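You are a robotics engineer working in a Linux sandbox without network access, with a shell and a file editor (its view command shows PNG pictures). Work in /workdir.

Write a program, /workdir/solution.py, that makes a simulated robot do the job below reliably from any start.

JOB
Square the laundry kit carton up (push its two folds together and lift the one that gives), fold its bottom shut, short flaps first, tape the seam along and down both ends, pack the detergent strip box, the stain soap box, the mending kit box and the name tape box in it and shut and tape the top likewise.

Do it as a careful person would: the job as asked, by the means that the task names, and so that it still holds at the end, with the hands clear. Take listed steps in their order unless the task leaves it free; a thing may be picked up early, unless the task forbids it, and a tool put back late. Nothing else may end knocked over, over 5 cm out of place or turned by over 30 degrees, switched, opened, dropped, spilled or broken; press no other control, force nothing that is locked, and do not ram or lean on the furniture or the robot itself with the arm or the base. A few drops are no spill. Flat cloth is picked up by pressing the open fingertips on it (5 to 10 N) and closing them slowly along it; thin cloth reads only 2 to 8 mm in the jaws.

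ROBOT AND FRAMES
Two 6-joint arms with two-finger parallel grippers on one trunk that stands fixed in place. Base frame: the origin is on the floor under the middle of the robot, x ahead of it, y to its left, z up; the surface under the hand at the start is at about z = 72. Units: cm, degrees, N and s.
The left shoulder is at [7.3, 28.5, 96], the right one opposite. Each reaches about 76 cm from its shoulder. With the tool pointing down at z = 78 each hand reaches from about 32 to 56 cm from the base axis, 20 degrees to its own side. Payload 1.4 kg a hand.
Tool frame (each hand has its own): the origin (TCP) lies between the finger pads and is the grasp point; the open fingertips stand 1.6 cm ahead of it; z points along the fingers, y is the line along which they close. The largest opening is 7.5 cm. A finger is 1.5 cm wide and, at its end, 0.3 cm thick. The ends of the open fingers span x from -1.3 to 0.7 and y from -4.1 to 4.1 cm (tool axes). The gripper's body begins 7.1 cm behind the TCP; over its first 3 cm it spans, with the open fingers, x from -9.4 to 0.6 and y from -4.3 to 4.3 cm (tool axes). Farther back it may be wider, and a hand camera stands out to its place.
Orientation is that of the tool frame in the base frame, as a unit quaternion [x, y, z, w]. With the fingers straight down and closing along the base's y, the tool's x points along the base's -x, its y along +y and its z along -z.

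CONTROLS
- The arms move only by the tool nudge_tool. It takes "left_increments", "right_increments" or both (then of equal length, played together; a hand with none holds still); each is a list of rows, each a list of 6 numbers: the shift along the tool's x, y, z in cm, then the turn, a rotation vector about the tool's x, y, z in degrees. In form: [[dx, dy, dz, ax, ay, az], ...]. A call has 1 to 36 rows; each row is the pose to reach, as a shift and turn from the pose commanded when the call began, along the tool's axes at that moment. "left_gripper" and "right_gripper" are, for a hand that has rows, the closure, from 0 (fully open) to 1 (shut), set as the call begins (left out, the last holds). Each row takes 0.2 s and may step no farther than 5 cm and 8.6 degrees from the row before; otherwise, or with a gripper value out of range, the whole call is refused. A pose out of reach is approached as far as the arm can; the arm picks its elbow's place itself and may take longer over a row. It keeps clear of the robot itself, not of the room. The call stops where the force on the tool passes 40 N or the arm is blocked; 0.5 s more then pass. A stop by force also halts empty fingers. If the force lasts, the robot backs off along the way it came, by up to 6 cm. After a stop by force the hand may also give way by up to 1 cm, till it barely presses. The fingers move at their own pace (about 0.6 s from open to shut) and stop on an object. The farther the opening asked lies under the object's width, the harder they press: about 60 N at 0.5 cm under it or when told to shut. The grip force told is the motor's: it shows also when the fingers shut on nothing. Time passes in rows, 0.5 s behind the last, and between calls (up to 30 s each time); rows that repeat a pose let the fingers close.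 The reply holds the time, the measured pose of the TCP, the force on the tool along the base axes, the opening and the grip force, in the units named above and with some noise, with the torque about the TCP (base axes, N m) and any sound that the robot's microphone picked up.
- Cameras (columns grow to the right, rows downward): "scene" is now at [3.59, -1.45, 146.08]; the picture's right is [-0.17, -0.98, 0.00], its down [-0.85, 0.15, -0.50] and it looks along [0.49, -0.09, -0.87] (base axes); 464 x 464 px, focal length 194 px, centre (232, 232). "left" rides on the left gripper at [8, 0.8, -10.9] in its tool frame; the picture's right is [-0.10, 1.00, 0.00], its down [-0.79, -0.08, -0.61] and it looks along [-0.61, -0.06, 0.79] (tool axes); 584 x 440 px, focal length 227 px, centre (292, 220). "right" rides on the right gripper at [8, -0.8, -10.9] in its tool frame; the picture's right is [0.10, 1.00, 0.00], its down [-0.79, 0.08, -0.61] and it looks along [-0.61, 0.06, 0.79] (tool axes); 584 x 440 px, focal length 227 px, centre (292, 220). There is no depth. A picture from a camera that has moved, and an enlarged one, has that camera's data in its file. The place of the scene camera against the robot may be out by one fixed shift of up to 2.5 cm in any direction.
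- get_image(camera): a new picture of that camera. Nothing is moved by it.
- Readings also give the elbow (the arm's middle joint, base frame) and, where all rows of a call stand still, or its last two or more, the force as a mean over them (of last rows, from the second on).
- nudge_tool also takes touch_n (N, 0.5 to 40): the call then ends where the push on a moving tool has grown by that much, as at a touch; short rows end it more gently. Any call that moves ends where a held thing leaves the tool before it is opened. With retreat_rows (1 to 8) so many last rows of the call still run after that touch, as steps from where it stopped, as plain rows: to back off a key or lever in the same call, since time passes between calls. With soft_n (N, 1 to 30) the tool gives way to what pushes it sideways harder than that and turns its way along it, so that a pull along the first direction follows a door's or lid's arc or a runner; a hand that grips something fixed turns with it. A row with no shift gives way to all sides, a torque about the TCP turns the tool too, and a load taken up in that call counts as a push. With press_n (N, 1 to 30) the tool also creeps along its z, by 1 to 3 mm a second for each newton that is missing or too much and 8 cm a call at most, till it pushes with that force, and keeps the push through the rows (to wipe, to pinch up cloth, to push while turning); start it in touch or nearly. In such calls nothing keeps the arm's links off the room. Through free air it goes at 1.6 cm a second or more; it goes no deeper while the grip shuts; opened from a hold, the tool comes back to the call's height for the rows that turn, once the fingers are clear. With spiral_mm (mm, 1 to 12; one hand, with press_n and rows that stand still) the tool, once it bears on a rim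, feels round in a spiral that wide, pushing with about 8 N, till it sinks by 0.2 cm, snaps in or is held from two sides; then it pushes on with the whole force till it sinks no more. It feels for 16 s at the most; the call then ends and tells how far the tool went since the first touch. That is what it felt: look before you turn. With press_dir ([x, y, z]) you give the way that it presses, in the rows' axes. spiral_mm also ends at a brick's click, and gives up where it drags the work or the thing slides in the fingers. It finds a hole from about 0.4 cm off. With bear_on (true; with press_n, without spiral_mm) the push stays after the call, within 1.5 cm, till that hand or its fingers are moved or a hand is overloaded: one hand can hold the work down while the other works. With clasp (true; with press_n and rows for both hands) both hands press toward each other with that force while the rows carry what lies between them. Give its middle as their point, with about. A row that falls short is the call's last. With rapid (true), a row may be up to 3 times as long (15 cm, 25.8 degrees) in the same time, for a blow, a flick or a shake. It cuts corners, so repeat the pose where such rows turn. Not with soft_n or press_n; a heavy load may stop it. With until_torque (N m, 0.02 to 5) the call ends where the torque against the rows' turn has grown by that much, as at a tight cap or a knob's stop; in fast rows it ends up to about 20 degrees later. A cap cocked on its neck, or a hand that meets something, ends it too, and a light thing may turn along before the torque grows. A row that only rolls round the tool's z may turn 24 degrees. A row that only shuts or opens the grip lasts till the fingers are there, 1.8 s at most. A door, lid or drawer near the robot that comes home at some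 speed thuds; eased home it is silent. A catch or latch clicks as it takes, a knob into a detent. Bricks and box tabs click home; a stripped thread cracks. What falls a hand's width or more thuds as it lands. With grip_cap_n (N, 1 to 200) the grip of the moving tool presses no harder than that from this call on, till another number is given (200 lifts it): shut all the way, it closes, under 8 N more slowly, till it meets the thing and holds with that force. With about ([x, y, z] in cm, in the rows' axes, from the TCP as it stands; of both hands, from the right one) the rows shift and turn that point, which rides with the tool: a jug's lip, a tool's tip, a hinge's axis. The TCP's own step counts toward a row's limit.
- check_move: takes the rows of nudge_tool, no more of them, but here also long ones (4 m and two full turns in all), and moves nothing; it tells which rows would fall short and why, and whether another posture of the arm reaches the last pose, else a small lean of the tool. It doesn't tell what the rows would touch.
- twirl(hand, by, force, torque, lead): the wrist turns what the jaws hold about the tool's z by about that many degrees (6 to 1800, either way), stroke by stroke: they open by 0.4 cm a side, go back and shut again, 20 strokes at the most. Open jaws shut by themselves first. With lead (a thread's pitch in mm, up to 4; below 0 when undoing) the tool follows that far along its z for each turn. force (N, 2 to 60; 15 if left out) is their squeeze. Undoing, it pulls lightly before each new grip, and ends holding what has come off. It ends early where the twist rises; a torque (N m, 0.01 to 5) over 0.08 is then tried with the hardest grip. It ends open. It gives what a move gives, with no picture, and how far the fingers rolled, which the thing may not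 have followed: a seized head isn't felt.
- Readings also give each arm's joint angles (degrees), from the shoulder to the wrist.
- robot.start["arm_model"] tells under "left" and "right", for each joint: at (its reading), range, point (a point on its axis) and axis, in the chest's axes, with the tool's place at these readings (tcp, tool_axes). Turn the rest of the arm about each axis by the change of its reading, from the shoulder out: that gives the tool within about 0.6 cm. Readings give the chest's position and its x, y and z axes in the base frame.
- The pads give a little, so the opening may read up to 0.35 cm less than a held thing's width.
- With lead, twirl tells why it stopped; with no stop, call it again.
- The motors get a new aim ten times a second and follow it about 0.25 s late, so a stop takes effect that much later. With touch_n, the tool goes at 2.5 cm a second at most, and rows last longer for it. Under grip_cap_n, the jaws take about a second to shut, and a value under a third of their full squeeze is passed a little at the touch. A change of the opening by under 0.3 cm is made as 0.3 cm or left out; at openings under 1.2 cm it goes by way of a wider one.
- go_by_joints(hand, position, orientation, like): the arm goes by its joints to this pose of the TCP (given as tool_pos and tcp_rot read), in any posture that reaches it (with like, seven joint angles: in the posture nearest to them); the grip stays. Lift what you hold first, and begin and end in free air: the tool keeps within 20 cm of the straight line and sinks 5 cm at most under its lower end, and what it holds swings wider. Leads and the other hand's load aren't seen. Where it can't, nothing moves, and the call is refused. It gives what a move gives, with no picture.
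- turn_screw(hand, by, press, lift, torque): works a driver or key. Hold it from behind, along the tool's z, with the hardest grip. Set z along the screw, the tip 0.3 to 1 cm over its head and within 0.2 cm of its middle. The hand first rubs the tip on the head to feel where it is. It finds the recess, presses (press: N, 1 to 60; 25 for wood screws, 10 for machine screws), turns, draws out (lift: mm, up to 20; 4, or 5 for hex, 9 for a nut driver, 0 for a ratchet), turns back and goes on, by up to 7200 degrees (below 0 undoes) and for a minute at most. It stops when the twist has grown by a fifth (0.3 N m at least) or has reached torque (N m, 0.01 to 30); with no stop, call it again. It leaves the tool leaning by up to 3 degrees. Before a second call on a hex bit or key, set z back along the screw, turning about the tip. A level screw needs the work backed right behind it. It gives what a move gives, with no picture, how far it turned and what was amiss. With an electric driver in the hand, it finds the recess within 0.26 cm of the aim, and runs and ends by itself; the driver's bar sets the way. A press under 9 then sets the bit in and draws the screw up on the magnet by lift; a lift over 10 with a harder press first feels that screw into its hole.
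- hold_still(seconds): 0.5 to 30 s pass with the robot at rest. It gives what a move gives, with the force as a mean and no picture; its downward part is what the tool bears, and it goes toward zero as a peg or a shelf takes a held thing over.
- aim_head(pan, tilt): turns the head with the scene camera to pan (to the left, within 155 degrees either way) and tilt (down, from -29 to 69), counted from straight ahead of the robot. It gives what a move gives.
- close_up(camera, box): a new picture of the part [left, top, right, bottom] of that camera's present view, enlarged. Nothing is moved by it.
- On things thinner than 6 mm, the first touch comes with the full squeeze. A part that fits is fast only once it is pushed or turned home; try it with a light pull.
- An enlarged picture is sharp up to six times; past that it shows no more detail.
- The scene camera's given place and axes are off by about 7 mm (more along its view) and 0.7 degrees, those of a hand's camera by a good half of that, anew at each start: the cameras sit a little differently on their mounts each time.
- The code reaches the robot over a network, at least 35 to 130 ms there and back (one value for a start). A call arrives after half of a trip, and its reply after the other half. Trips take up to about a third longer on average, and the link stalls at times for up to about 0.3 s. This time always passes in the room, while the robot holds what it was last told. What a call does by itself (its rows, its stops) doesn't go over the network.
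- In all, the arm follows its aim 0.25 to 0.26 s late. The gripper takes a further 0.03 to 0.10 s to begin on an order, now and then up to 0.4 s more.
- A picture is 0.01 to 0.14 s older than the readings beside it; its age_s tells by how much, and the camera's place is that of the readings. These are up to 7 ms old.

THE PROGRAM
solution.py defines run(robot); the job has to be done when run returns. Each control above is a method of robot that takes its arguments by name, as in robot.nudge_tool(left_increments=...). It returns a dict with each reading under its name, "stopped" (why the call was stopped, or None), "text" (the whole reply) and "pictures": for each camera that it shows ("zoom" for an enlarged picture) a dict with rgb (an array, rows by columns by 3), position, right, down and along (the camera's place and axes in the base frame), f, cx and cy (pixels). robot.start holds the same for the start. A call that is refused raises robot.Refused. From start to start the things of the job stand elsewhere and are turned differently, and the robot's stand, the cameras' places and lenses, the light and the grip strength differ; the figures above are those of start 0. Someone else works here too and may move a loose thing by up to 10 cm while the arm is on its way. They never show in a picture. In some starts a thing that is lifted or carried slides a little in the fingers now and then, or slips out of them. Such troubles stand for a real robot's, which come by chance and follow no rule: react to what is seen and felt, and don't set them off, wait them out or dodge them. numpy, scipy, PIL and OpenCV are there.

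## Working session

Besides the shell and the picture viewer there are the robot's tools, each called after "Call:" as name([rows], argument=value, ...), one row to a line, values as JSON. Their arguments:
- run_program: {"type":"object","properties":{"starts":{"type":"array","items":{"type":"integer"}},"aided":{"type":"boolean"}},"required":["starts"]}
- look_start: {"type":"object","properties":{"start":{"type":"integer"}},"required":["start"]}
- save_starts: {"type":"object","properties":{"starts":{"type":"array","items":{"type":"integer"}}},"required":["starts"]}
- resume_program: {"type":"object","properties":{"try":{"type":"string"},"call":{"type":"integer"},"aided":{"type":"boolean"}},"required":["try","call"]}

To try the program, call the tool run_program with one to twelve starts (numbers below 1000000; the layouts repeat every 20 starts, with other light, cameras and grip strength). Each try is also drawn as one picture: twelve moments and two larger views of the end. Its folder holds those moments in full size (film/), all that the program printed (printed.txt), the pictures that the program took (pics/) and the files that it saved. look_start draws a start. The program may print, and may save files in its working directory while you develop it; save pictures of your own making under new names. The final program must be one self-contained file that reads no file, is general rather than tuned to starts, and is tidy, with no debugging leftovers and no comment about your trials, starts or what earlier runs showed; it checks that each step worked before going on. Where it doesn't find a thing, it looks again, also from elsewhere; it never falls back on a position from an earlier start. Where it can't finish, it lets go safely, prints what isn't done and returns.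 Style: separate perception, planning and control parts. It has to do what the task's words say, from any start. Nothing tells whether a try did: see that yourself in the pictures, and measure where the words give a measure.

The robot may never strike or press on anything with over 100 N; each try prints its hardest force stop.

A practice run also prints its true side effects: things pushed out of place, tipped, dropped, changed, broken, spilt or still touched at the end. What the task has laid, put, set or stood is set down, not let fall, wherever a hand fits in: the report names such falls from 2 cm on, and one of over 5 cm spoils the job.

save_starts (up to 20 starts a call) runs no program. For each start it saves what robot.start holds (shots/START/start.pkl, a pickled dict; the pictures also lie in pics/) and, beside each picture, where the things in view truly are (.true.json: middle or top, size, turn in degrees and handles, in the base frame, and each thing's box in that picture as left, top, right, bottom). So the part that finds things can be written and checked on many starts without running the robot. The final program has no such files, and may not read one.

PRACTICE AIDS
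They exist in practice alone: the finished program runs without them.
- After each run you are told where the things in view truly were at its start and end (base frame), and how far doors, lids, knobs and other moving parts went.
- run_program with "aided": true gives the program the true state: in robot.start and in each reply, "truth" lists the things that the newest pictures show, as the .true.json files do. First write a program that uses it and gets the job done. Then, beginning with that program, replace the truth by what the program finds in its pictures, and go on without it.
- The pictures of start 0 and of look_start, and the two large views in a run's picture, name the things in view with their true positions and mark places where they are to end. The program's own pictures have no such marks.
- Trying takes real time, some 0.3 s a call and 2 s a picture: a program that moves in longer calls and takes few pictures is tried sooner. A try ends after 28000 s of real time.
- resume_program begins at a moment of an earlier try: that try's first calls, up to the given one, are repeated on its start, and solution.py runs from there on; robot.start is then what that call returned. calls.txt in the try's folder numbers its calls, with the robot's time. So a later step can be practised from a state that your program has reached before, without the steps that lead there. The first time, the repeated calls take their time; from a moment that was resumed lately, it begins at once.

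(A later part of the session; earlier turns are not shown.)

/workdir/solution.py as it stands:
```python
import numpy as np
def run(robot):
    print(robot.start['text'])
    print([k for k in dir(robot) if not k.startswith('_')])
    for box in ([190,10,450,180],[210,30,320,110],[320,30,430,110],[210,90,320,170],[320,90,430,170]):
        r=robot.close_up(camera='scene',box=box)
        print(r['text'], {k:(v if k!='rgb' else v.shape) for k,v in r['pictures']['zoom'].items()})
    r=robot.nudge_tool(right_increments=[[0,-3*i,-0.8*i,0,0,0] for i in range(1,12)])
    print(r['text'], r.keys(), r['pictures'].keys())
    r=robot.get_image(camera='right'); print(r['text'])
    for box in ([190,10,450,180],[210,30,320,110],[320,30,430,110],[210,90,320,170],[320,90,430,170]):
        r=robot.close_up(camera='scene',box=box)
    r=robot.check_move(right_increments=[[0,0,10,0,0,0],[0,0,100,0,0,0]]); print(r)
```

```bash
cd /workdir; ls runs/002_start1 runs/002_start1/*/; cut -c1-600 runs/002_start1/printed.txt | head -120; cat runs/002_start1/calls.txt | cut -c1-200
```

```text
runs/002_start1:
calls.txt
film
film.png
pics
printed.txt
solution.py

runs/002_start1/film/:
00_0s.png
01_0s.png
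02_0s.png
03_0s.png
04_0s.png
05_0s.png
06_4s.png
07_4s.png
08_4s.png
09_4s.png
10_4s.png
11_4s.png

runs/002_start1/pics/:
000_left.json
000_left.png
000_right.json
000_right.png
000_scene.json
000_scene.png
001_zoom.json
001_zoom.png
002_zoom.json
002_zoom.png
003_zoom.json
003_zoom.png
004_zoom.json
004_zoom.png
005_zoom.json
005_zoom.png
007_right.json
007_right.png
008_zoom.json
008_zoom.png
009_zoom.json
009_zoom.png
010_zoom.json
010_zoom.png
011_zoom.json
011_zoom.png
012_zoom.json
012_zoom.png
t: 0.0
left_tool_pos: [36.15, 16.22, 94.23]
left_tcp_rot: [0.003, 1.0, 0.0, 0.004]
left_wrist_force: [0.1, 0.4, 0.0]
left_torque: [-0.04, 0.0, 0.02]
left_width: 7.51
left_finger_force: 0.1
left_joint angles: [21.9, 22.0, 0.0, 86.7, 70.9, 90.2, 21.6]
left_elbow: [17.0, 25.59, 120.51]
right_tool_pos: [36.71, -14.32, 94.27]
right_tcp_rot: [-0.002, 1.0, 0.001, -0.003]
right_wrist_force: [0.2, -0.6, 0.1]
right_torque: [0.02, -0.01, -0.02]
right_width: 7.51
right_finger_force: 0.1
right_joint angles: [24.0, 25.5, 0.0, 81.8, 72.9, 89.8, 23.8]
right_elbow: [18.21, -24.6, 119.8]
chest position: [-0.02, -0.01, 96.0]
chest axes: [[1.0, 0.0, 0.0], [0.0, 1.0, 0.0], [0.0, 0.0, 1.0]]
['Refused', 'start']
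1.78 times; it has an f, cx and cy of its own {'position': array([ -7.29,  -3.16, 205.73]), 'right': array([ 0.0341, -0.9994,  0.    ]), 'down': array([-0.954 , -0.0326, -0.298 ]), 'along': array([ 0.2978,  0.0102, -0.9546]), 'f': 1137.5, 'cx': 75.0, 'cy': 414.0, 'age_s': 0.036, 'rgb': (464, 464, 3)}
4.22 times; it has an f, cx and cy of its own {'position': array([ -7.29,  -3.16, 205.73]), 'right': array([ 0.0341, -0.9994,  0.    ]), 'down': array([-0.954 , -0.0326, -0.298 ]), 'along': array([ 0.2978,  0.0102, -0.9546]), 'f': 2688.7, 'cx': 92.8, 'cy': 915.3, 'age_s': 0.047, 'rgb': (464, 464, 3)}
4.22 times; it has an f, cx and cy of its own {'position': array([ -7.29,  -3.16, 205.73]), 'right': array([ 0.0341, -0.9994,  0.    ]), 'down': array([-0.954 , -0.0326, -0.298 ]), 'along': array([ 0.2978,  0.0102, -0.9546]), 'f': 2688.7, 'cx': -371.2, 'cy': 915.3, 'age_s': 0.047, 'rgb': (464, 464, 3)}
4.22 times; it has an f, cx and cy of its own {'position': array([ -7.29,  -3.16, 205.73]), 'right': array([ 0.0341, -0.9994,  0.    ]), 'down': array([-0.954 , -0.0326, -0.298 ]), 'along': array([ 0.2978,  0.0102, -0.9546]), 'f': 2688.7, 'cx': 92.8, 'cy': 662.3, 'age_s': 0.038, 'rgb': (464, 464, 3)}
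4.22 times; it has an f, cx and cy of its own {'position': array([ -7.29,  -3.16, 205.73]), 'right': array([ 0.0341, -0.9994,  0.    ]), 'down': array([-0.954 , -0.0326, -0.298 ]), 'along': array([ 0.2978,  0.0102, -0.9546]), 'f': 2688.7, 'cx': -371.2, 'cy': 662.3, 'age_s': 0.028, 'rgb': (464, 464, 3)}
t: 3.1
left_tool_pos: [36.15, 16.21, 94.23]
left_tcp_rot: [0.003, 1.0, 0.0, 0.004]
left_wrist_force: [0.0, 0.5, -0.2]
left_torque: [-0.03, 0.01, 0.02]
left_width: 7.51
left_finger_force: 0.0
left_joint angles: [21.9, 22.0, 0.0, 86.7, 70.9, 90.2, 21.6]
left_elbow: [17.0, 25.59, 120.51]
right_tool_pos: [36.86, -41.42, 101.31]
right_tcp_rot: [0.0, 1.0, -0.001, -0.002]
right_wrist_force: [-0.6, 0.6, -0.8]
right_torque: [0.03, -0.03, 0.0]
right_width: 7.51
right_finger_force: 0.1
right_joint angles: [-17.8, 23.2, 0.0, 69.1, 87.9, 90.2, -17.8]
right_elbow: [17.8, -33.81, 120.3]
right hand out of reach, approached as far as the arm can: row 10 (row 10: joint 4 at its end (1 is at the shoulder); short by 3.2 cm and 0.0 degrees)
right joints allow a turn about the tool's z of: [140.0, -100.0]
chest position: [-0.02, -0.01, 96.0]
chest axes: [[1.0, 0.0, 0.0], [0.0, 1.0, 0.0], [0.0, 0.0, 1.0]] dict_keys(['stopped', 'text', 't', 'left_tool_pos', 'left_tcp_rot', 'left_wrist_force', 'left_torque', 'left_width', 'left_finger_force', 'left_joint angles', 'left_elbow', 'right_tool_pos', 'right_tcp_rot', 'right_wrist_force', 'right_torque', 'right_width', 'right_finger_force', 'right_joint angles', 'right_elbow', 'right hand out of reach, approached as far as the arm can', "right joints allow a turn about the tool's z of", 'chest position', 'chest axes', 'truth', 'pictures']) dict_keys([])
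taken
{'stopped': None, 'text': 'right hand would fall short: row 2 (row 2: joint 2 at its end (1 is at the shoulder); short by 35.9 cm and 0.0 degrees; no clear posture reaches the last pose from here)', 'right hand would fall short': 'row 2 (row 2: joint 2 at its end (1 is at the shoulder); short by 35.9 cm and 0.0 degrees; no clear posture reaches the last pose from here)', 'truth': [{'name': 'laundry kit carton', 'centre': [29.7, -7.3, 73.1], 'size': [22.0, 10.1, 0.4], 'yaw': -92.0, 'tilt': 0, 'foot_top_z': [72.9, 73.2]}, {'name': 'detergent strip box', 'centre': [41.5, 12.1, 74.3], 'size': [12.
1 0.1 s close_up
2 0.2 s close_up
3 0.3 s close_up
4 0.4 s close_up
5 0.5 s close_up
6 3.1 s nudge_tool
7 3.2 s get_image
8 3.3 s close_up
9 3.4 s close_up
10 3.5 s close_up
11 3.6 s close_up
12 3.7 s close_up
13 3.8 s check_move
```

```bash
cd /workdir; cat > mont.py <<'E'
import sys
from PIL import Image, ImageDraw
def mont(files,out='v/m.png',cols=3,w=None):
    ims=[Image.open(f).convert('RGB') for f in files]
    if w: ims=[im.resize((w,int(im.height*w/im.width)),Image.LANCZOS) for im in ims]
    W=max(i.width for i in ims);H=max(i.height for i in ims)
    cols=min(cols,len(ims))
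    M=Image.new('RGB',(W*cols,H*((len(ims)+cols-1)//cols)))
    for j,im in enumerate(ims):
        ImageDraw.Draw(im).text((3,3),files[j].split('/')[-1],fill=(255,0,255))
        M.paste(im,(W*(j%cols),H*(j//cols)))
    M.save(out)
if __name__=='__main__':
    a=sys.argv[1:]
    mont(a[2:],cols=int(a[0]),w=int(a[1]) or None)
E
python3 mont.py 3 0 runs/002_start1/pics/{007_right,008_zoom,009_zoom,010_zoom,011_zoom,012_zoom}.png
```

```text
(no output)
```

View /workdir/v/m.png

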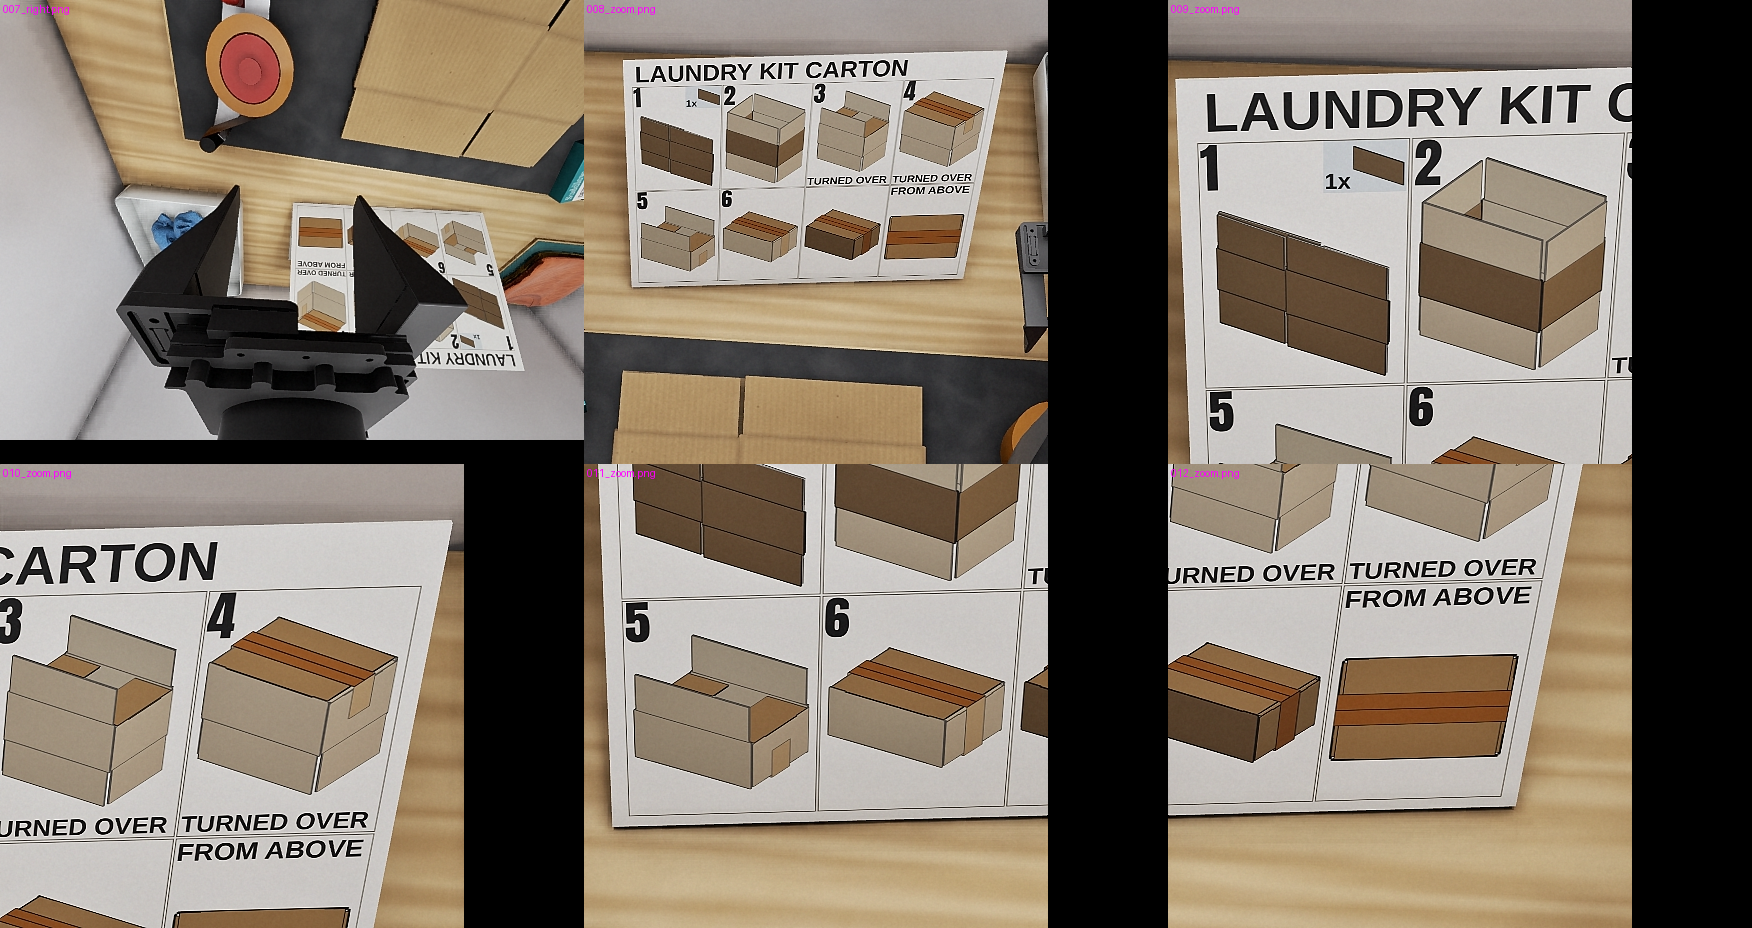

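View /workdir/runs/002_start1/film.png

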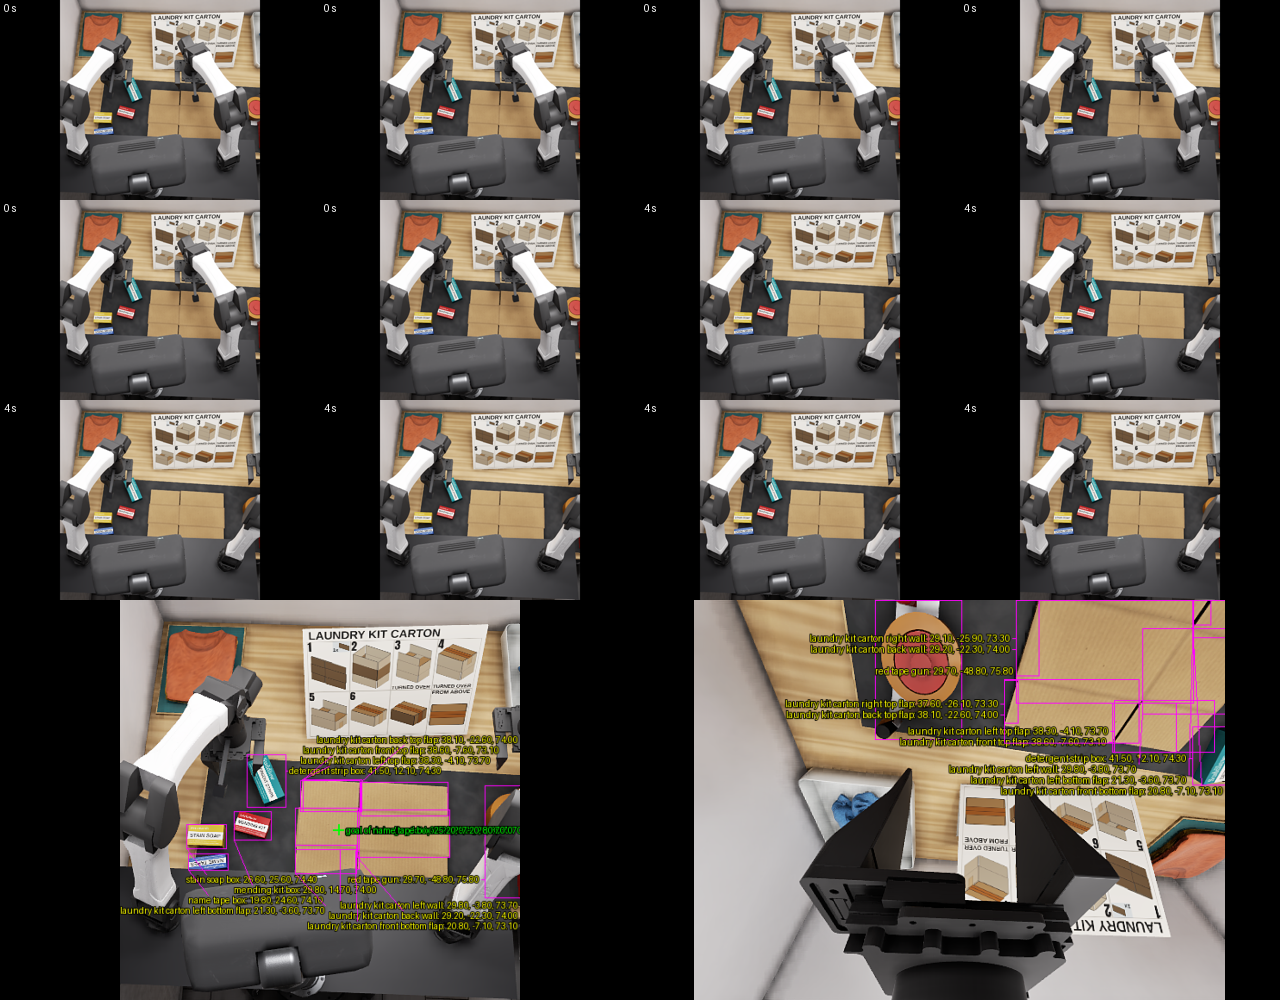

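```bash
mkdir -p /workdir/dev; cd /workdir; cat > dev/base.py <<'E'
import numpy as np
import cv2
from scipy.spatial.transform import Rotation, Slerp

X, Y, Z = np.eye(3)


def unit(v):
    v = np.asarray(v, float)
    return v / np.linalg.norm(v)


def rot(axis, degrees):
    """Rotation matrix about an axis."""
    return cv2.Rodrigues(unit(axis) * np.radians(degrees))[0]


def rotvec(R):
    """Rotation vector of a matrix, in degrees."""
    return Rotation.from_matrix(R).as_rotvec(degrees=True)


def pose(R=None, p=(0, 0, 0)):
    T = np.eye(4)
    if R is not None:
        T[:3, :3] = R
    T[:3, 3] = p
    return T


def inv(T):
    return pose(T[:3, :3].T, -T[:3, :3].T @ T[:3, 3])


def apply(T, points):
    return np.asarray(points, float) @ T[:3, :3].T + T[:3, 3]


def shifted(T, v):
    return pose(T[:3, :3], T[:3, 3] + np.asarray(v, float))


def turned(T, axis, degrees, about):
    R = rot(axis, degrees)
    about = np.asarray(about, float)
    return pose(R, about - R @ about) @ T


def axes_zx(z, x):
    """Tool axes with the fingers along z and the camera side as near to x as can be."""
    z = unit(z)
    x = unit(np.asarray(x, float) - z * np.dot(x, z))
    return np.column_stack([x, np.cross(z, x), z])


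def between(A, B, s):
    w = rotvec(A[:3, :3].T @ B[:3, :3])
    return pose(A[:3, :3] @ cv2.Rodrigues(np.radians(w * s))[0], A[:3, 3] * (1 - s) + B[:3, 3] * s)


def gap(A, B):
    """Distance (cm) and angle (degrees) between two poses."""
    return np.linalg.norm(A[:3, 3] - B[:3, 3]), np.linalg.norm(rotvec(A[:3, :3].T @ B[:3, :3]))


class Kinematics:
    """One arm's geometry in the base frame, with its six real joints."""
    USED = [0, 1, 3, 4, 5, 6]

    def __init__(self, model, chest):
        self.at = np.array(model['at'])[self.USED]
        self.range = np.array(model['range'])[self.USED]
        self.points = np.array(model['point'])[self.USED] + chest
        self.axes = np.array([unit(model['axis'][i]) for i in self.USED])
        u, _, vt = np.linalg.svd(np.array(model['tool_axes']).T)
        self.home = pose(u @ vt, np.array(model['tcp']) + chest)

    def chain(self, q):
        R, t = np.eye(3), np.zeros(3)
        points, axes = np.empty((6, 3)), np.empty((6, 3))
        for i in range(6):
            points[i], axes[i] = R @ self.points[i] + t, R @ self.axes[i]
            step = cv2.Rodrigues(axes[i] * np.radians(q[i] - self.at[i]))[0]
            R, t = step @ R, step @ (t - points[i]) + points[i]
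        return pose(R, t) @ self.home, points, axes

    def forward(self, q):
        return self.chain(q)[0]

    def solve(self, T, q0, steps=40):
        """Joint angles for a pose, ignoring the limits; None when it is out of reach."""
        q = np.array(q0, float)
        for _ in range(steps):
            now, points, axes = self.chain(q)
            error = np.r_[T[:3, 3] - now[:3, 3], 20 * cv2.Rodrigues(T[:3, :3] @ now[:3, :3].T)[0].ravel()]
            if np.linalg.norm(error) < 0.02:
                return q
            J = np.vstack([np.cross(axes, now[:3, 3] - points).T, 20 * axes.T])
            dq = np.degrees(np.linalg.solve(J.T @ J + 0.5 * np.eye(6), J.T @ error))
            q += dq * min(1, 25 / np.abs(dq).max())
        return None

    def margin(self, q):
        if q is None:
            return -180.0
        return float(np.minimum(q - self.range[:, 0], self.range[:, 1] - q).min())
E
cat > dev/kin_test.py <<'E'
import pickle,sys
sys.path.insert(0,'/workdir/dev')
from base import *
np.set_printoptions(precision=2,suppress=True,linewidth=160)
d=pickle.load(open('/workdir/shots/1/start.pkl','rb'))
K={s:Kinematics(d['arm_model'][s],np.array(d['chest position'])) for s in ('left','right')}
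if __name__=='__main__':
  for s in K:
    k=K[s]
    print(k.forward(k.at))
    for q in ([0,0,90,0,90,0],[0,0,90,88,90,0],[0,0,90,0,120,0],[0,0,90,0,90,30],[30,0,90,0,90,0]):
        T,p,a=k.chain(q); print(q);print(np.c_[p,a]);print(T[:3])
    break
  print(K['right'].forward([-17.8,23.2,69.1,87.9,90.2,-17.8]))
E
python3 dev/kin_test.py
```

```text
[[-1.    0.    0.01 36.11]
 [ 0.    1.    0.   16.19]
 [-0.01  0.   -1.   94.22]
 [ 0.    0.    0.    1.  ]]
[0, 0, 90, 0, 90, 0]
[[  5.98  29.99  91.91   0.     0.    -1.  ]
 [  7.98  29.98  96.     0.     1.     0.  ]
 [  7.98  29.99 122.4    0.     1.     0.  ]
 [ 32.48  29.98 128.4    0.     1.     0.  ]
 [ 39.87  29.98 132.35  -0.     0.     1.  ]
 [ 43.41  29.99 128.4   -1.     0.    -0.  ]]
[[  0.     0.     1.    56.5 ]
 [ -0.     1.    -0.    29.99]
 [ -1.    -0.     0.   124.01]]
[0, 0, 90, 88, 90, 0]
[[  5.98  29.99  91.91   0.     0.    -1.  ]
 [  7.98  29.98  96.     0.     1.     0.  ]
 [  7.98  29.99 122.4    0.     1.     0.  ]
 [ 32.48  29.98 128.4    0.     1.     0.  ]
 [ 36.68  29.98 121.15   1.    -0.     0.04]
 [ 32.86  29.99 117.48  -0.03   0.     1.  ]]
[[ -1.    -0.     0.03  28.92]
 [ -0.     1.    -0.    29.99]
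 [ -0.03  -0.    -1.   104.23]]
[0, 0, 90, 0, 120, 0]
[[  5.98  29.99  91.91   0.     0.    -1.  ]
 [  7.98  29.98  96.     0.     1.     0.  ]
 [  7.98  29.99 122.4    0.     1.     0.  ]
 [ 32.48  29.98 128.4    0.     1.     0.  ]
 [ 39.87  29.98 132.35  -0.     0.     1.  ]
 [ 42.93  31.75 128.4   -0.87  -0.5   -0.  ]]
[[  0.    -0.5    0.87  54.28]
 [ -0.     0.87   0.5   38.3 ]
 [ -1.    -0.     0.   124.01]]
[0, 0, 90, 0, 90, 30]
[[  5.98  29.99  91.91   0.     0.    -1.  ]
 [  7.98  29.98  96.     0.     1.     0.  ]
 [  7.98  29.99 122.4    0.     1.     0.  ]
 [ 32.48  29.98 128.4    0.     1.     0.  ]
 [ 39.87  29.98 132.35  -0.     0.     1.  ]
 [ 43.41  29.99 128.4   -1.     0.    -0.  ]]
[[  0.     0.     1.    56.5 ]
 [ -0.5    0.87  -0.    27.79]
 [ -0.87  -0.5    0.   124.6 ]]
[30, 0, 90, 0, 90, 0]
[[  5.98  29.99  91.91   0.     0.    -1.  ]
 [  7.71  28.99  96.     0.5    0.87   0.  ]
 [  7.71  28.99 122.4    0.5    0.87  -0.  ]
 [ 28.92  16.74 128.4    0.5    0.87  -0.  ]
 [ 35.33  13.04 132.35  -0.     0.     1.  ]
 [ 38.39  11.28 128.4   -0.87   0.5   -0.  ]]
[[  0.     0.5    0.87  49.73]
 [ -0.     0.87  -0.5    4.72]
 [ -1.    -0.     0.   124.01]]
[[ -1.    -0.    -0.    36.82]
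 [  0.     1.    -0.   -41.39]
 [  0.    -0.    -1.   101.26]
 [  0.     0.     0.     1.  ]]
```

```bash
cd /workdir; python3 - <<'E'
import re
s=open('dev/base.py').read()
s=s[:s.index('class Kinematics')]
s+='''class Kinematics:
    """One arm's geometry in the base frame: yaw, three pitches, wrist yaw and roll."""
    USED = [0, 1, 3, 4, 5, 6]
    STRAIGHT = np.array([0.0, 0.0, 90.0, 0.0, 90.0, 0.0])

    def __init__(self, model, chest):
        self.at = np.array(model['at'])[self.USED]
        self.range = np.array(model['range'])[self.USED]
        self.points = np.array(model['point'])[self.USED] + chest
        self.axes = np.array([unit(model['axis'][i]) for i in self.USED])
        u, _, vt = np.linalg.svd(np.array(model['tool_axes']).T)
        self.home = pose(u @ vt, np.array(model['tcp']) + chest)
        tool, p, a = self.chain(self.STRAIGHT)
        self.base, self.shoulder = p[0], p[1] - p[0] * [1, 1, 0]
        self.upper = np.linalg.norm(p[2] - p[1])
        self.fore = np.linalg.norm(p[3] - p[2])
        self.fore_rise = np.arctan2(p[3, 2] - p[2, 2], p[3, 0] - p[2, 0])
        self.wrist = p[4, 0] - p[3, 0]
        self.wrist_in_tool = apply(inv(tool), [p[4, 0], p[3, 1], p[3, 2]])
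        self.signs = np.sign([a[0, 2], a[4, 2], a[5, 0]])

    def chain(self, q):
        R, t = np.eye(3), np.zeros(3)
        points, axes = np.empty((6, 3)), np.empty((6, 3))
        for i in range(6):
            points[i], axes[i] = R @ self.points[i] + t, R @ self.axes[i]
            step = cv2.Rodrigues(axes[i] * np.radians(q[i] - self.at[i]))[0]
            R, t = step @ R, step @ (t - points[i]) + points[i]
        return pose(R, t) @ self.home, points, axes

    def forward(self, q):
        return self.chain(q)[0]

    def solve(self, T):
        """Joint angles (elbow up, limits ignored) for a pose; None when it is out of reach."""
        w = T[:3, :3] @ self.wrist_in_tool + T[:3, 3]
        dx, dy = w[0] - self.base[0], w[1] - self.base[1]
        yaw, radius = math.atan2(dy, dx), math.hypot(dx, dy)
        c, s = math.cos(yaw), math.sin(yaw)
        (xa, _, za), (xb, _, zb), (xc, _, zc) = np.array([[c, s, 0], [-s, c, 0], [0, 0, 1]]) @ T[:3, :3]
        pitch = math.atan2(-zc, za)
        if pitch < -math.pi / 2:
            pitch += 2 * math.pi
        side = math.asin(max(-1.0, min(1.0, zb)))
        cp, sp = math.cos(pitch), math.sin(pitch)
        ahead, up = xa * cp - xc * sp, xa * sp + xc * cp
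        roll = math.atan2(xb * math.cos(side) - ahead * math.sin(side), -up)
        r = radius - self.wrist * cp - self.shoulder[0]
        h = w[2] + self.wrist * sp - self.shoulder[2]
        d = math.hypot(r, h)
        if not abs(self.upper - self.fore) < d < self.upper + self.fore:
            return None
        lift = math.atan2(h, r) + math.acos((self.upper ** 2 + d * d - self.fore ** 2) / (2 * self.upper * d))
        if lift < -math.pi / 2:
            lift += 2 * math.pi
        fore = math.atan2(h - self.upper * math.sin(lift), r - self.upper * math.cos(lift))
        shoulder = math.pi / 2 - lift
        elbow = self.fore_rise - fore - shoulder
        a, b, c = self.signs
        return self.STRAIGHT + np.degrees([a * yaw, shoulder, elbow, pitch - shoulder - elbow, b * side, c * roll])

    def margin(self, T):
        """Degrees left to the nearest joint limit at a pose."""
        q = self.solve(T)
        if q is None:
            return -180.0
        return float(np.minimum(q - self.range[:, 0], self.range[:, 1] - q).min())
'''
s=s.replace('import numpy as np','import math\nimport numpy as np')
open('dev/base.py','w').write(s)
E
cat > dev/kin_test.py <<'E'
import pickle,sys
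sys.path.insert(0,'/workdir/dev')
from base import *
np.set_printoptions(precision=2,suppress=True,linewidth=160)
d=pickle.load(open('/workdir/shots/1/start.pkl','rb'))
K={s:Kinematics(d['arm_model'][s],np.array(d['chest position'])) for s in ('left','right')}
if __name__=='__main__':
  rng=np.random.default_rng(0)
  for s in K:
    k=K[s]
    for i in range(6):
        q=np.array([rng.uniform(-60,60),rng.uniform(-20,60),rng.uniform(50,150),rng.uniform(-80,60),rng.uniform(20,160),rng.uniform(-110,110)])
        print(q,k.solve(k.forward(q))-q)
E
python3 dev/kin_test.py
```

```text
[ 16.44   1.58  54.1  -77.69 133.86  90.81] [  0.01  -0.01   0.02 359.98  -0.01  -0.01]
[  12.8    38.36  104.36   50.91  134.22 -109.4 ] [ 0.   -0.01  0.01 -0.   -0.    0.  ]
[ 42.89 -17.31 122.97 -55.41 140.85   9.12] [ 0.01  0.01 -0.   -0.02  0.01 -0.01]
[-24.03  13.81  52.83 -62.6  113.89  32.38] [ 0.01 -0.    0.   -0.01 -0.   -0.01]
[ 13.85  10.69 149.72  57.32 115.98  33.1 ] [ 0.02  0.01 -0.01 -0.   -0.01  0.02]
[ 22.61  11.11  63.51  21.01  93.55 -41.75] [ 0.01 -0.    0.02 -0.02  0.01  0.  ]
[ -1.7   51.16 143.4  -29.91 100.01 -39.19] [ 0.01 -0.02  0.03 -0.01  0.01  0.01]
[11.32  7.03 89.16 44.64 51.8  27.1 ] [ 0.   -0.01  0.01 -0.    0.01  0.  ]
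[-49.92  46.61 128.71 -46.49 142.71 -97.12] [ 0.01 -0.01  0.04 -0.02  0.01  0.01]
[-19.67  -7.98  95.03  31.49  52.29 -98.56] [ 0.   -0.03  0.05 -0.02  0.01  0.  ]
[-11.45  -4.12  59.08   1.25  61.82  37.84] [-0.   -0.   -0.01  0.01  0.    0.  ]
[-36.06  55.37  86.51 -65.23 108.08  93.97] [-0.01 -0.02  0.03 -0.01 -0.    0.01]
```

```bash
cd /workdir; python3 - <<'E'
s=open('dev/base.py').read()
s=s.replace('''        if pitch < -math.pi / 2:
            pitch += 2 * math.pi
''','')
s=s.replace('''        a, b, c = self.signs
        return self.STRAIGHT + np.degrees([a * yaw, shoulder, elbow, pitch - shoulder - elbow, b * side, c * roll])''','''        bend = (pitch - shoulder - elbow + math.pi) % (2 * math.pi) - math.pi
        a, b, c = self.signs
        return self.STRAIGHT + np.degrees([a * yaw, shoulder, elbow, bend, b * side, c * roll])''')
open('dev/base.py','w').write(s)
E
cat > dev/ctl.py <<'E'


class Camera:
    """A picture with its pinhole model."""

    def __init__(self, picture):
        self.rgb = np.ascontiguousarray(picture['rgb'], dtype=np.uint8)
        u, _, vt = np.linalg.svd(np.column_stack([picture['right'], picture['down'], picture['along']]))
        self.T = pose(u @ vt, picture['position'])
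        self.f, self.centre = picture['f'], np.array([picture['cx'], picture['cy']]) - 0.5

    def project(self, points):
        p = apply(inv(self.T), points)
        return p[..., :2] / np.maximum(p[..., 2:], 1e-3) * self.f + self.centre

    def rays(self, pixels):
        d = (np.asarray(pixels, float) - self.centre) / self.f
        return np.concatenate([d, np.ones(d.shape[:-1] + (1,))], -1) @ self.T[:3, :3].T

    def on_level(self, pixels, z):
        d = self.rays(pixels)
        return self.T[:3, 3] + d * ((z - self.T[2, 3]) / d[..., 2:])


class Arm:
    def __init__(self, side, start):
        self.side = side
        self.kin = Kinematics(start['arm_model'][side], np.array(start['chest position']))
        self.read(start)
        self.aim = self.pose.copy()

    def read(self, reply):
        s = self.side
        self.pose = pose(Rotation.from_quat(reply[s + '_tcp_rot']).as_matrix(), reply[s + '_tool_pos'])
        self.force = np.array(reply[s + '_wrist_force'], float)
        self.torque = np.array(reply[s + '_torque'], float)
        self.width = reply[s + '_width']
        self.q = np.array(reply[s + '_joint angles'])[Kinematics.USED]


class Rig:
    """The robot, commanded by absolute poses."""
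    VERBOSE = True

    def __init__(self, robot):
        self.robot = robot
        self.left, self.right = Arm('left', robot.start), Arm('right', robot.start)
        self.arms = {'left': self.left, 'right': self.right}
        self.reply = robot.start
        self.n = 0

    def call(self, name, **kw):
        self.n += 1
        return getattr(self.robot, name)(**kw)

    def take(self, reply):
        self.reply = reply
        for arm in self.arms.values():
            arm.read(reply)

    def picture(self, camera, box=None):
        if box is None:
            r = self.call('get_image', camera=camera)
            c = Camera(r['pictures'][camera])
        else:
            r = self.call('close_up', camera=camera, box=[int(v) for v in box])
            c = Camera(r['pictures']['zoom'])
        c.truth = r.get('truth')
        c.n = self.n
        return c

    def move(self, left=None, right=None, speed=15.0, spin=35.0, grip=None, hold=0, **options):
        """Run the hands through their waypoints together; returns why it stopped early, or None."""
        paths = {}
        for side, way in (('left', left), ('right', right)):
            if way is not None:
                paths[side] = [self.arms[side].aim] + (list(way) if isinstance(way, list) else [way])
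        legs = max(len(p) for p in paths.values())
        rows = {side: [] for side in paths}
        for side, p in paths.items():
            p += [p[-1]] * (legs - len(p))
        for i in range(1, legs):
            gaps = [gap(p[i - 1], p[i]) for p in paths.values()]
            n = max(1, math.ceil(max(max(d / min(0.2 * speed, 4.8), a / min(0.2 * spin, 8.3)) for d, a in gaps) - 1e-6))
            for side, p in paths.items():
                rows[side] += [between(p[i - 1], p[i], (k + 1) / n) for k in range(n)]
        for side in rows:
            rows[side] += [rows[side][-1]] * hold
        total = len(next(iter(rows.values())))
        size = math.ceil(total / math.ceil(total / 36))
        for first in range(0, total, size):
            kw = dict(options)
            for side in rows:
                back = inv(self.arms[side].aim)
                steps = [back @ T for T in rows[side][first:first + size]]
                kw[side + '_increments'] = [[round(float(v), 3) for v in (*S[:3, 3], *rotvec(S[:3, :3]))] for S in steps]
                if grip and side in grip:
                    kw[side + '_gripper'] = float(grip[side])
            reply = self.call('nudge_tool', **kw)
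            self.take(reply)
            short = [k for k in reply if 'out of reach' in k]
            for side in rows:
                arm = self.arms[side]
                lost = reply['stopped'] or any(side in k for k in short)
                arm.aim = arm.pose.copy() if lost else rows[side][first:first + size][-1]
            if self.VERBOSE:
                self.log(rows, reply)
            if reply['stopped'] or short:
                return reply['stopped'] or reply[short[0]]
        return None

    def log(self, sides, reply):
        s = f"#{self.n} t={reply['t']}"
        for side in sides:
            a = self.arms[side]
            s += f" {side[0].upper()} p={a.pose[:3, 3].round(1).tolist()} e={(a.pose[:3, 3] - a.aim[:3, 3]).round(2).tolist()} r={rotvec(a.pose[:3, :3] @ a.aim[:3, :3].T).round(1).tolist()} F={a.force.tolist()} w={a.width}"
        known = ('stopped', 'text', 't', 'truth', 'pictures', 'chest position', 'chest axes', 'head pan, tilt')
        for k, v in reply.items():
            if k not in known and not k.startswith(('left_', 'right_')) and 'joints allow' not in k:
                s += f' | {k}: {v}'
        if reply['stopped']:
            s += ' | STOP ' + str(reply['stopped'])
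        print(s)

    def travel(self, left=None, right=None, **options):
        """Go to poses along straight lines in joint space."""
        goals = {s: T for s, T in (('left', left), ('right', right)) if T is not None}
        ends = {s: (self.arms[s].kin.solve(self.arms[s].aim), self.arms[s].kin.solve(T)) for s, T in goals.items()}
        n = max(2, int(max(np.abs(b - a).max() for a, b in ends.values()) / 6) + 1)
        ways = {s: [self.arms[s].kin.forward(a + (b - a) * k / n) for k in range(1, n)] + [goals[s]] for s, (a, b) in ends.items()}
        options.setdefault('speed', 24)
        options.setdefault('spin', 42)
        return self.move(**ways, **options)
E
cat > mk.sh <<'E'
#!/bin/bash
# usage: mk.sh file...   (files in dev/, concatenated after base+ctl)
cd /workdir; f=""; for a in "$@"; do f="$f dev/$a.py"; done; cat dev/base.py dev/ctl.py $f > solution.py; python3 -c "import ast;ast.parse(open('solution.py').read())"
E
chmod +x mk.sh
cat > dev/e1.py <<'E'

def look_pose(arm, target, dist, az, el, roll=0):
    """camera looks at target from azimuth/elevation"""
    d = -np.array([np.cos(np.radians(el))*np.cos(np.radians(az)), np.cos(np.radians(el))*np.sin(np.radians(az)), np.sin(np.radians(el))])
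    # view ray in tool axes: 25 deg above optical axis (clear of fingers)
    v = unit([-0.2,0,0.98])
    best=None
    for r in range(-180,180,10):
        R0 = axes_zx(d, rot(d,r)@np.cross(d,[0.3,0.5,0.1]))
        R = R0 @ axes_zx(v,X).T
        T = pose(R, np.array(target)-d*dist - R@np.array([8,0,-10.9]))
        m = arm.kin.margin(T) - 0.02*gap(T,arm.aim)[1]
        if best is None or m>best[0]: best=(m,T)
    return best

def run(robot):
    g=Rig(robot); R=g.right
    c=g.picture('scene',[330,310,464,450])
    c=g.picture('scene',[384,320,464,400])
    c=g.picture('scene',[330,370,410,450])
    gun=[t for t in c.truth if 'gun' in t['name']][0]; print(gun)
    C=np.array(gun['centre'])
    for tgt,dist,az,el in ((C,34,180,80),(C+[11,0,0],25,180,85),(C+[11,0,0],25,90,55),(C+[11,0,0],25,135,45),(C+[11,0,0],25,-90,60),(C+[-6,0,0],25,90,60),(C+[-6,0,0],25,0,80)):
        m,T=look_pose(R,tgt,dist,az,el); print(m,T[:3].round(2))
        if m<0: continue
        g.travel(right=T)
        c=g.picture('right'); u=c.project(tgt)
        g.picture('right',[max(0,u[0]-110),max(0,u[1]-83),u[0]+110,u[1]+83])
E
./mk.sh e1
```

```text
(no output)
```

Call:
run_program(starts=[4], aided=true)

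```text
start 4: the program crashed; ended at 0 s after 3 calls; force stops 0; side effects: none; picture: runs/003_start4/film.png
truly, at the start (base frame, cm): laundry kit carton middle [39.4, -11.1, 73.1], turned -87.0 degrees; detergent strip box middle [50.8, 8.8, 74.3], turned 100.0 degrees; laundry kit carton inside top [35.0, -11.3, 80.7], turned -87.0 degrees; stain soap box middle [48.2, 23.4, 74.4], turned -94.0 degrees; mending kit box middle [31.5, 13.5, 74.0], turned 153.0 degrees; name tape box middle [29.4, 22.9, 74.1], turned 175.0 degrees; laundry kit carton left bottom flap middle [30.8, -7.9, 73.7], turned to 0.0 degrees (shut 90.0, open 0.0); laundry kit carton front bottom flap middle [30.6, -11.5, 73.1], turned to 0.0 degrees (shut 90.0, open 0.0); laundry kit carton left wall middle [39.3, -7.6, 73.7], turned to 2.0 degrees (shut 90.0, open 0.0); black work board middle [40.8, -19.5, 72.4], turned -87.0 degrees; laundry kit carton back bottom flap middle [31.2, -26.4, 74.0], turned to 0.0 degrees (shut 90.0, open 0.0); laundry kit carton left top flap middle [47.8, -7.2, 73.7], turned to 0.0 degrees (shut 90.0, open 0.0); laundry kit carton back wall middle [40.1, -26.0, 74.0], turned to 178.0 degrees (shut 90.0, open 0.0); laundry kit carton front top flap middle [48.3, -10.7, 73.1], turned to 0.0 degrees (shut 90.0, open 0.0); laundry kit carton back top flap middle [49.0, -25.7, 74.0], turned to 0.0 degrees (shut 90.0, open 0.0)
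truly, at the end (base frame, cm): laundry kit carton middle [39.4, -11.1, 73.1], turned -87.0 degrees; detergent strip box middle [50.8, 8.8, 74.3], turned 100.0 degrees; laundry kit carton inside top [35.0, -11.3, 80.7], turned -87.0 degrees; stain soap box middle [48.2, 23.4, 74.4], turned -94.0 degrees; mending kit box middle [31.5, 13.5, 74.0], turned 153.0 degrees; name tape box middle [29.4, 22.9, 74.1], turned 175.0 degrees; laundry kit carton left bottom flap middle [30.8, -7.9, 73.7], turned to 0.0 degrees (shut 90.0, open 0.0); laundry kit carton front bottom flap middle [30.6, -11.5, 73.1], turned to 0.0 degrees (shut 90.0, open 0.0); laundry kit carton left wall middle [39.3, -7.6, 73.7], turned to 2.0 degrees (shut 90.0, open 0.0); black work board middle [40.8, -19.5, 72.4], turned -87.0 degrees; laundry kit carton back bottom flap middle [31.2, -26.4, 74.0], turned to 0.0 degrees (shut 90.0, open 0.0); laundry kit carton left top flap middle [47.8, -7.2, 73.7], turned to 0.0 degrees (shut 90.0, open 0.0); laundry kit carton back wall middle [40.1, -26.0, 74.0], turned to 178.0 degrees (shut 90.0, open 0.0); laundry kit carton front top flap middle [48.3, -10.7, 73.1], turned to 0.0 degrees (shut 90.0, open 0.0); laundry kit carton back top flap middle [49.0, -25.7, 74.0], turned to 0.0 degrees (shut 90.0, open 0.0)
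truly, parts that move: laundry kit carton left bottom flap turns from 90 (shut) to 0 (open) degrees: 0 at the start, 0 to 0 on the way, 0 at the end; laundry kit carton front bottom flap turns from 90 (shut) to 0 (open) degrees: 0 at the start, 0 to 0 on the way, 0 at the end; laundry kit carton left wall turns from 90 (shut) to 0 (open) degrees: 2 at the start, 2 to 2 on the way, 2 at the end; laundry kit carton back bottom flap turns from 90 (shut) to 0 (open) degrees: 0 at the start, 0 to 0 on the way, 0 at the end; laundry kit carton left top flap turns from 90 (shut) to 0 (open) degrees: 0 at the start, 0 to 0 on the way, 0 at the end; laundry kit carton back wall turns from 90 (shut) to 0 (open) degrees: 178 at the start, 178 to 178 on the way, 178 at the end; laundry kit carton front top flap turns from 90 (shut) to 0 (open) degrees: 0 at the start, 0 to 0 on the way, 0 at the end; laundry kit carton back top flap turns from 90 (shut) to 0 (open) degrees: 0 at the start, 0 to 0 on the way, 0 at the end
Traceback (most recent call last):
  File "solution.py", line 286, in run
    gun=[t for t in c.truth if 'gun' in t['name']][0]; print(gun)
        ~~~~~~~~~~~~~~~~~~~~~~~~~~~~~~~~~~~~~~~~~~^^^
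IndexError: list index out of range
```

```bash
cd /workdir; sed -i "s/    gun=\[t for.*/    gun={'centre':[42.7,-52.4,75.8]}/" dev/e1.py; ./mk.sh e1
```

```text
(no output)
```

Call:
run_program(starts=[4])

```text
start 4: the program ran to its end; ended at 25 s after 21 calls; force stops 0; side effects: none; picture: runs/004_start4/film.png
truly, at the start (base frame, cm): laundry kit carton middle [39.4, -11.1, 73.1], turned -87.0 degrees; detergent strip box middle [50.8, 8.8, 74.3], turned 100.0 degrees; laundry kit carton inside top [35.0, -11.3, 80.7], turned -87.0 degrees; stain soap box middle [48.2, 23.4, 74.4], turned -94.0 degrees; mending kit box middle [31.5, 13.5, 74.0], turned 153.0 degrees; name tape box middle [29.4, 22.9, 74.1], turned 175.0 degrees; laundry kit carton left bottom flap middle [30.8, -7.9, 73.7], turned to 0.0 degrees (shut 90.0, open 0.0); laundry kit carton front bottom flap middle [30.6, -11.5, 73.1], turned to 0.0 degrees (shut 90.0, open 0.0); laundry kit carton left wall middle [39.3, -7.6, 73.7], turned to 2.0 degrees (shut 90.0, open 0.0); black work board middle [40.8, -19.5, 72.4], turned -87.0 degrees; laundry kit carton back bottom flap middle [31.2, -26.4, 74.0], turned to 0.0 degrees (shut 90.0, open 0.0); laundry kit carton left top flap middle [47.8, -7.2, 73.7], turned to 0.0 degrees (shut 90.0, open 0.0); laundry kit carton back wall middle [40.1, -26.0, 74.0], turned to 178.0 degrees (shut 90.0, open 0.0); laundry kit carton front top flap middle [48.3, -10.7, 73.1], turned to 0.0 degrees (shut 90.0, open 0.0); laundry kit carton back top flap middle [49.0, -25.7, 74.0], turned to 0.0 degrees (shut 90.0, open 0.0)
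truly, at the end (base frame, cm): laundry kit carton middle [39.4, -11.1, 73.1], turned -87.0 degrees; detergent strip box middle [50.8, 8.8, 74.3], turned 100.0 degrees; laundry kit carton inside top [35.0, -11.3, 80.7], turned -87.0 degrees; stain soap box middle [48.2, 23.4, 74.4], turned -94.0 degrees; mending kit box middle [31.5, 13.5, 74.0], turned 153.0 degrees; name tape box middle [29.4, 22.9, 74.1], turned 175.0 degrees; red tape gun middle [42.6, -52.4, 75.8], turned 3.0 degrees; laundry kit carton right wall middle [40.2, -29.6, 73.3], turned to 2.0 degrees (shut 90.0, open 0.0); laundry kit carton right bottom flap middle [31.7, -29.9, 73.3], turned to -0.0 degrees (shut 90.0, open 0.0); laundry kit carton back wall middle [40.1, -26.0, 74.0], turned to 178.0 degrees (shut 90.0, open 0.0); laundry kit carton back bottom flap middle [31.2, -26.4, 74.0], turned to 0.0 degrees (shut 90.0, open 0.0); laundry kit carton back top flap middle [49.0, -25.7, 74.0], turned to 0.0 degrees (shut 90.0, open 0.0); black work board middle [40.8, -19.5, 72.4], turned -87.0 degrees; laundry kit carton left bottom flap middle [30.8, -7.9, 73.7], turned to 0.0 degrees (shut 90.0, open 0.0); laundry kit carton left wall middle [39.3, -7.6, 73.7], turned to 2.0 degrees (shut 90.0, open 0.0); laundry kit carton front bottom flap middle [30.6, -11.5, 73.1], turned to 0.0 degrees (shut 90.0, open 0.0)
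truly, parts that move: laundry kit carton left bottom flap turns from 90 (shut) to 0 (open) degrees: 0 at the start, 0 to 0 on the way, 0 at the end; laundry kit carton front bottom flap turns from 90 (shut) to 0 (open) degrees: 0 at the start, 0 to 0 on the way, 0 at the end; laundry kit carton left wall turns from 90 (shut) to 0 (open) degrees: 2 at the start, 2 to 2 on the way, 2 at the end; laundry kit carton back bottom flap turns from 90 (shut) to 0 (open) degrees: 0 at the start, 0 to 0 on the way, 0 at the end; laundry kit carton left top flap turns from 90 (shut) to 0 (open) degrees: 0 at the start, 0 to 0 on the way, 0 at the end; laundry kit carton back wall turns from 90 (shut) to 0 (open) degrees: 178 at the start, 178 to 178 on the way, 178 at the end; laundry kit carton front top flap turns from 90 (shut) to 0 (open) degrees: 0 at the start, 0 to 0 on the way, 0 at the end; laundry kit carton back top flap turns from 90 (shut) to 0 (open) degrees: 0 at the start, 0 to 0 on the way, 0 at the end
22.784905704831825 [[ -0.24  -0.96   0.13  40.09]
 [ -0.96   0.21  -0.2  -46.87]
 [  0.16  -0.17  -0.97  97.4 ]]
#4 t=5.0 R p=[39.9, -46.8, 97.2] e=[-0.15, 0.1, -0.15] r=[0.4, 0.1, -0.5] F=[1.4, -0.6, 0.3] w=7.49
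17.969270326113353 [[-4.000e-02 -1.000e+00  8.000e-02  5.275e+01]
 [-9.800e-01  3.000e-02 -2.000e-01 -4.674e+01]
 [ 2.000e-01 -9.000e-02 -9.800e-01  8.849e+01]]
#7 t=6.9 R p=[52.6, -46.8, 88.7] e=[-0.19, -0.11, 0.21] r=[0.2, -0.4, -0.2] F=[-2.9, 0.3, -0.2] w=7.49
27.712650805271842 [[ 3.400e-01  9.400e-01  7.000e-02  5.173e+01]
 [ 8.700e-01 -2.900e-01 -4.100e-01 -4.945e+01]
 [-3.600e-01  2.000e-01 -9.100e-01  8.926e+01]]
#10 t=13.8 R p=[51.6, -49.4, 89.0] e=[-0.14, 0.1, -0.21] r=[0.4, 0.4, 0.4] F=[-0.3, 0.1, 0.2] w=7.49
69.26551283329613 [[ -0.22   0.86   0.47  48.04]
 [  0.85   0.4   -0.34 -50.38]
 [ -0.48   0.32  -0.82  88.36]]
#13 t=16.1 R p=[47.9, -50.4, 88.1] e=[-0.13, -0.03, -0.24] r=[0.1, 0.2, -0.4] F=[0.6, 0.2, 0.6] w=7.49
-19.61252324191432 [[ 9.800e-01 -3.000e-02  2.000e-01  4.804e+01]
 [-1.300e-01 -8.700e-01  4.800e-01 -5.860e+01]
 [ 1.600e-01 -5.000e-01 -8.500e-01  8.691e+01]]
44.3752263942958 [[ 3.000e-01  9.500e-01  6.000e-02  3.494e+01]
 [ 9.100e-01 -2.700e-01 -3.300e-01 -5.070e+01]
 [-2.900e-01  1.600e-01 -9.400e-01  8.951e+01]]
#16 t=18.1 R p=[35.1, -50.7, 89.5] e=[0.16, -0.04, 0.03] r=[0.2, -0.3, 0.3] F=[-0.9, 0.1, -0.4] w=7.49
17.984135885101526 [[ -0.12  -0.97  -0.2   39.79]
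 [ -0.97   0.16  -0.2  -46.81]
 [  0.22   0.17  -0.96  88.17]]
#19 t=24.4 R p=[39.8, -46.8, 88.2] e=[0.0, 0.04, -0.02] r=[0.2, -0.3, -0.4] F=[-1.3, 0.1, 0.1] w=7.49
```

```bash
cd /workdir; P=runs/004_start4/pics; python3 mont.py 3 0 $P/{001_zoom,002_zoom,003_zoom,005_right,006_zoom,009_zoom,012_zoom,015_zoom,018_zoom}.png
```

```text
Traceback (most recent call last):
  File "/workdir/mont.py", line 15, in <module>
    mont(a[2:],cols=int(a[0]),w=int(a[1]) or None)
    ~~~~^^^^^^^^^^^^^^^^^^^^^^^^^^^^^^^^^^^^^^^^^^
  File "/workdir/mont.py", line 4, in mont
    ims=[Image.open(f).convert('RGB') for f in files]
         ~~~~~~~~~~^^^
    fp = builtins.open(filename, "rb")
FileNotFoundError: [Errno 2] No such file or directory: 'runs/004_start4/pics/006_zoom.png'
```

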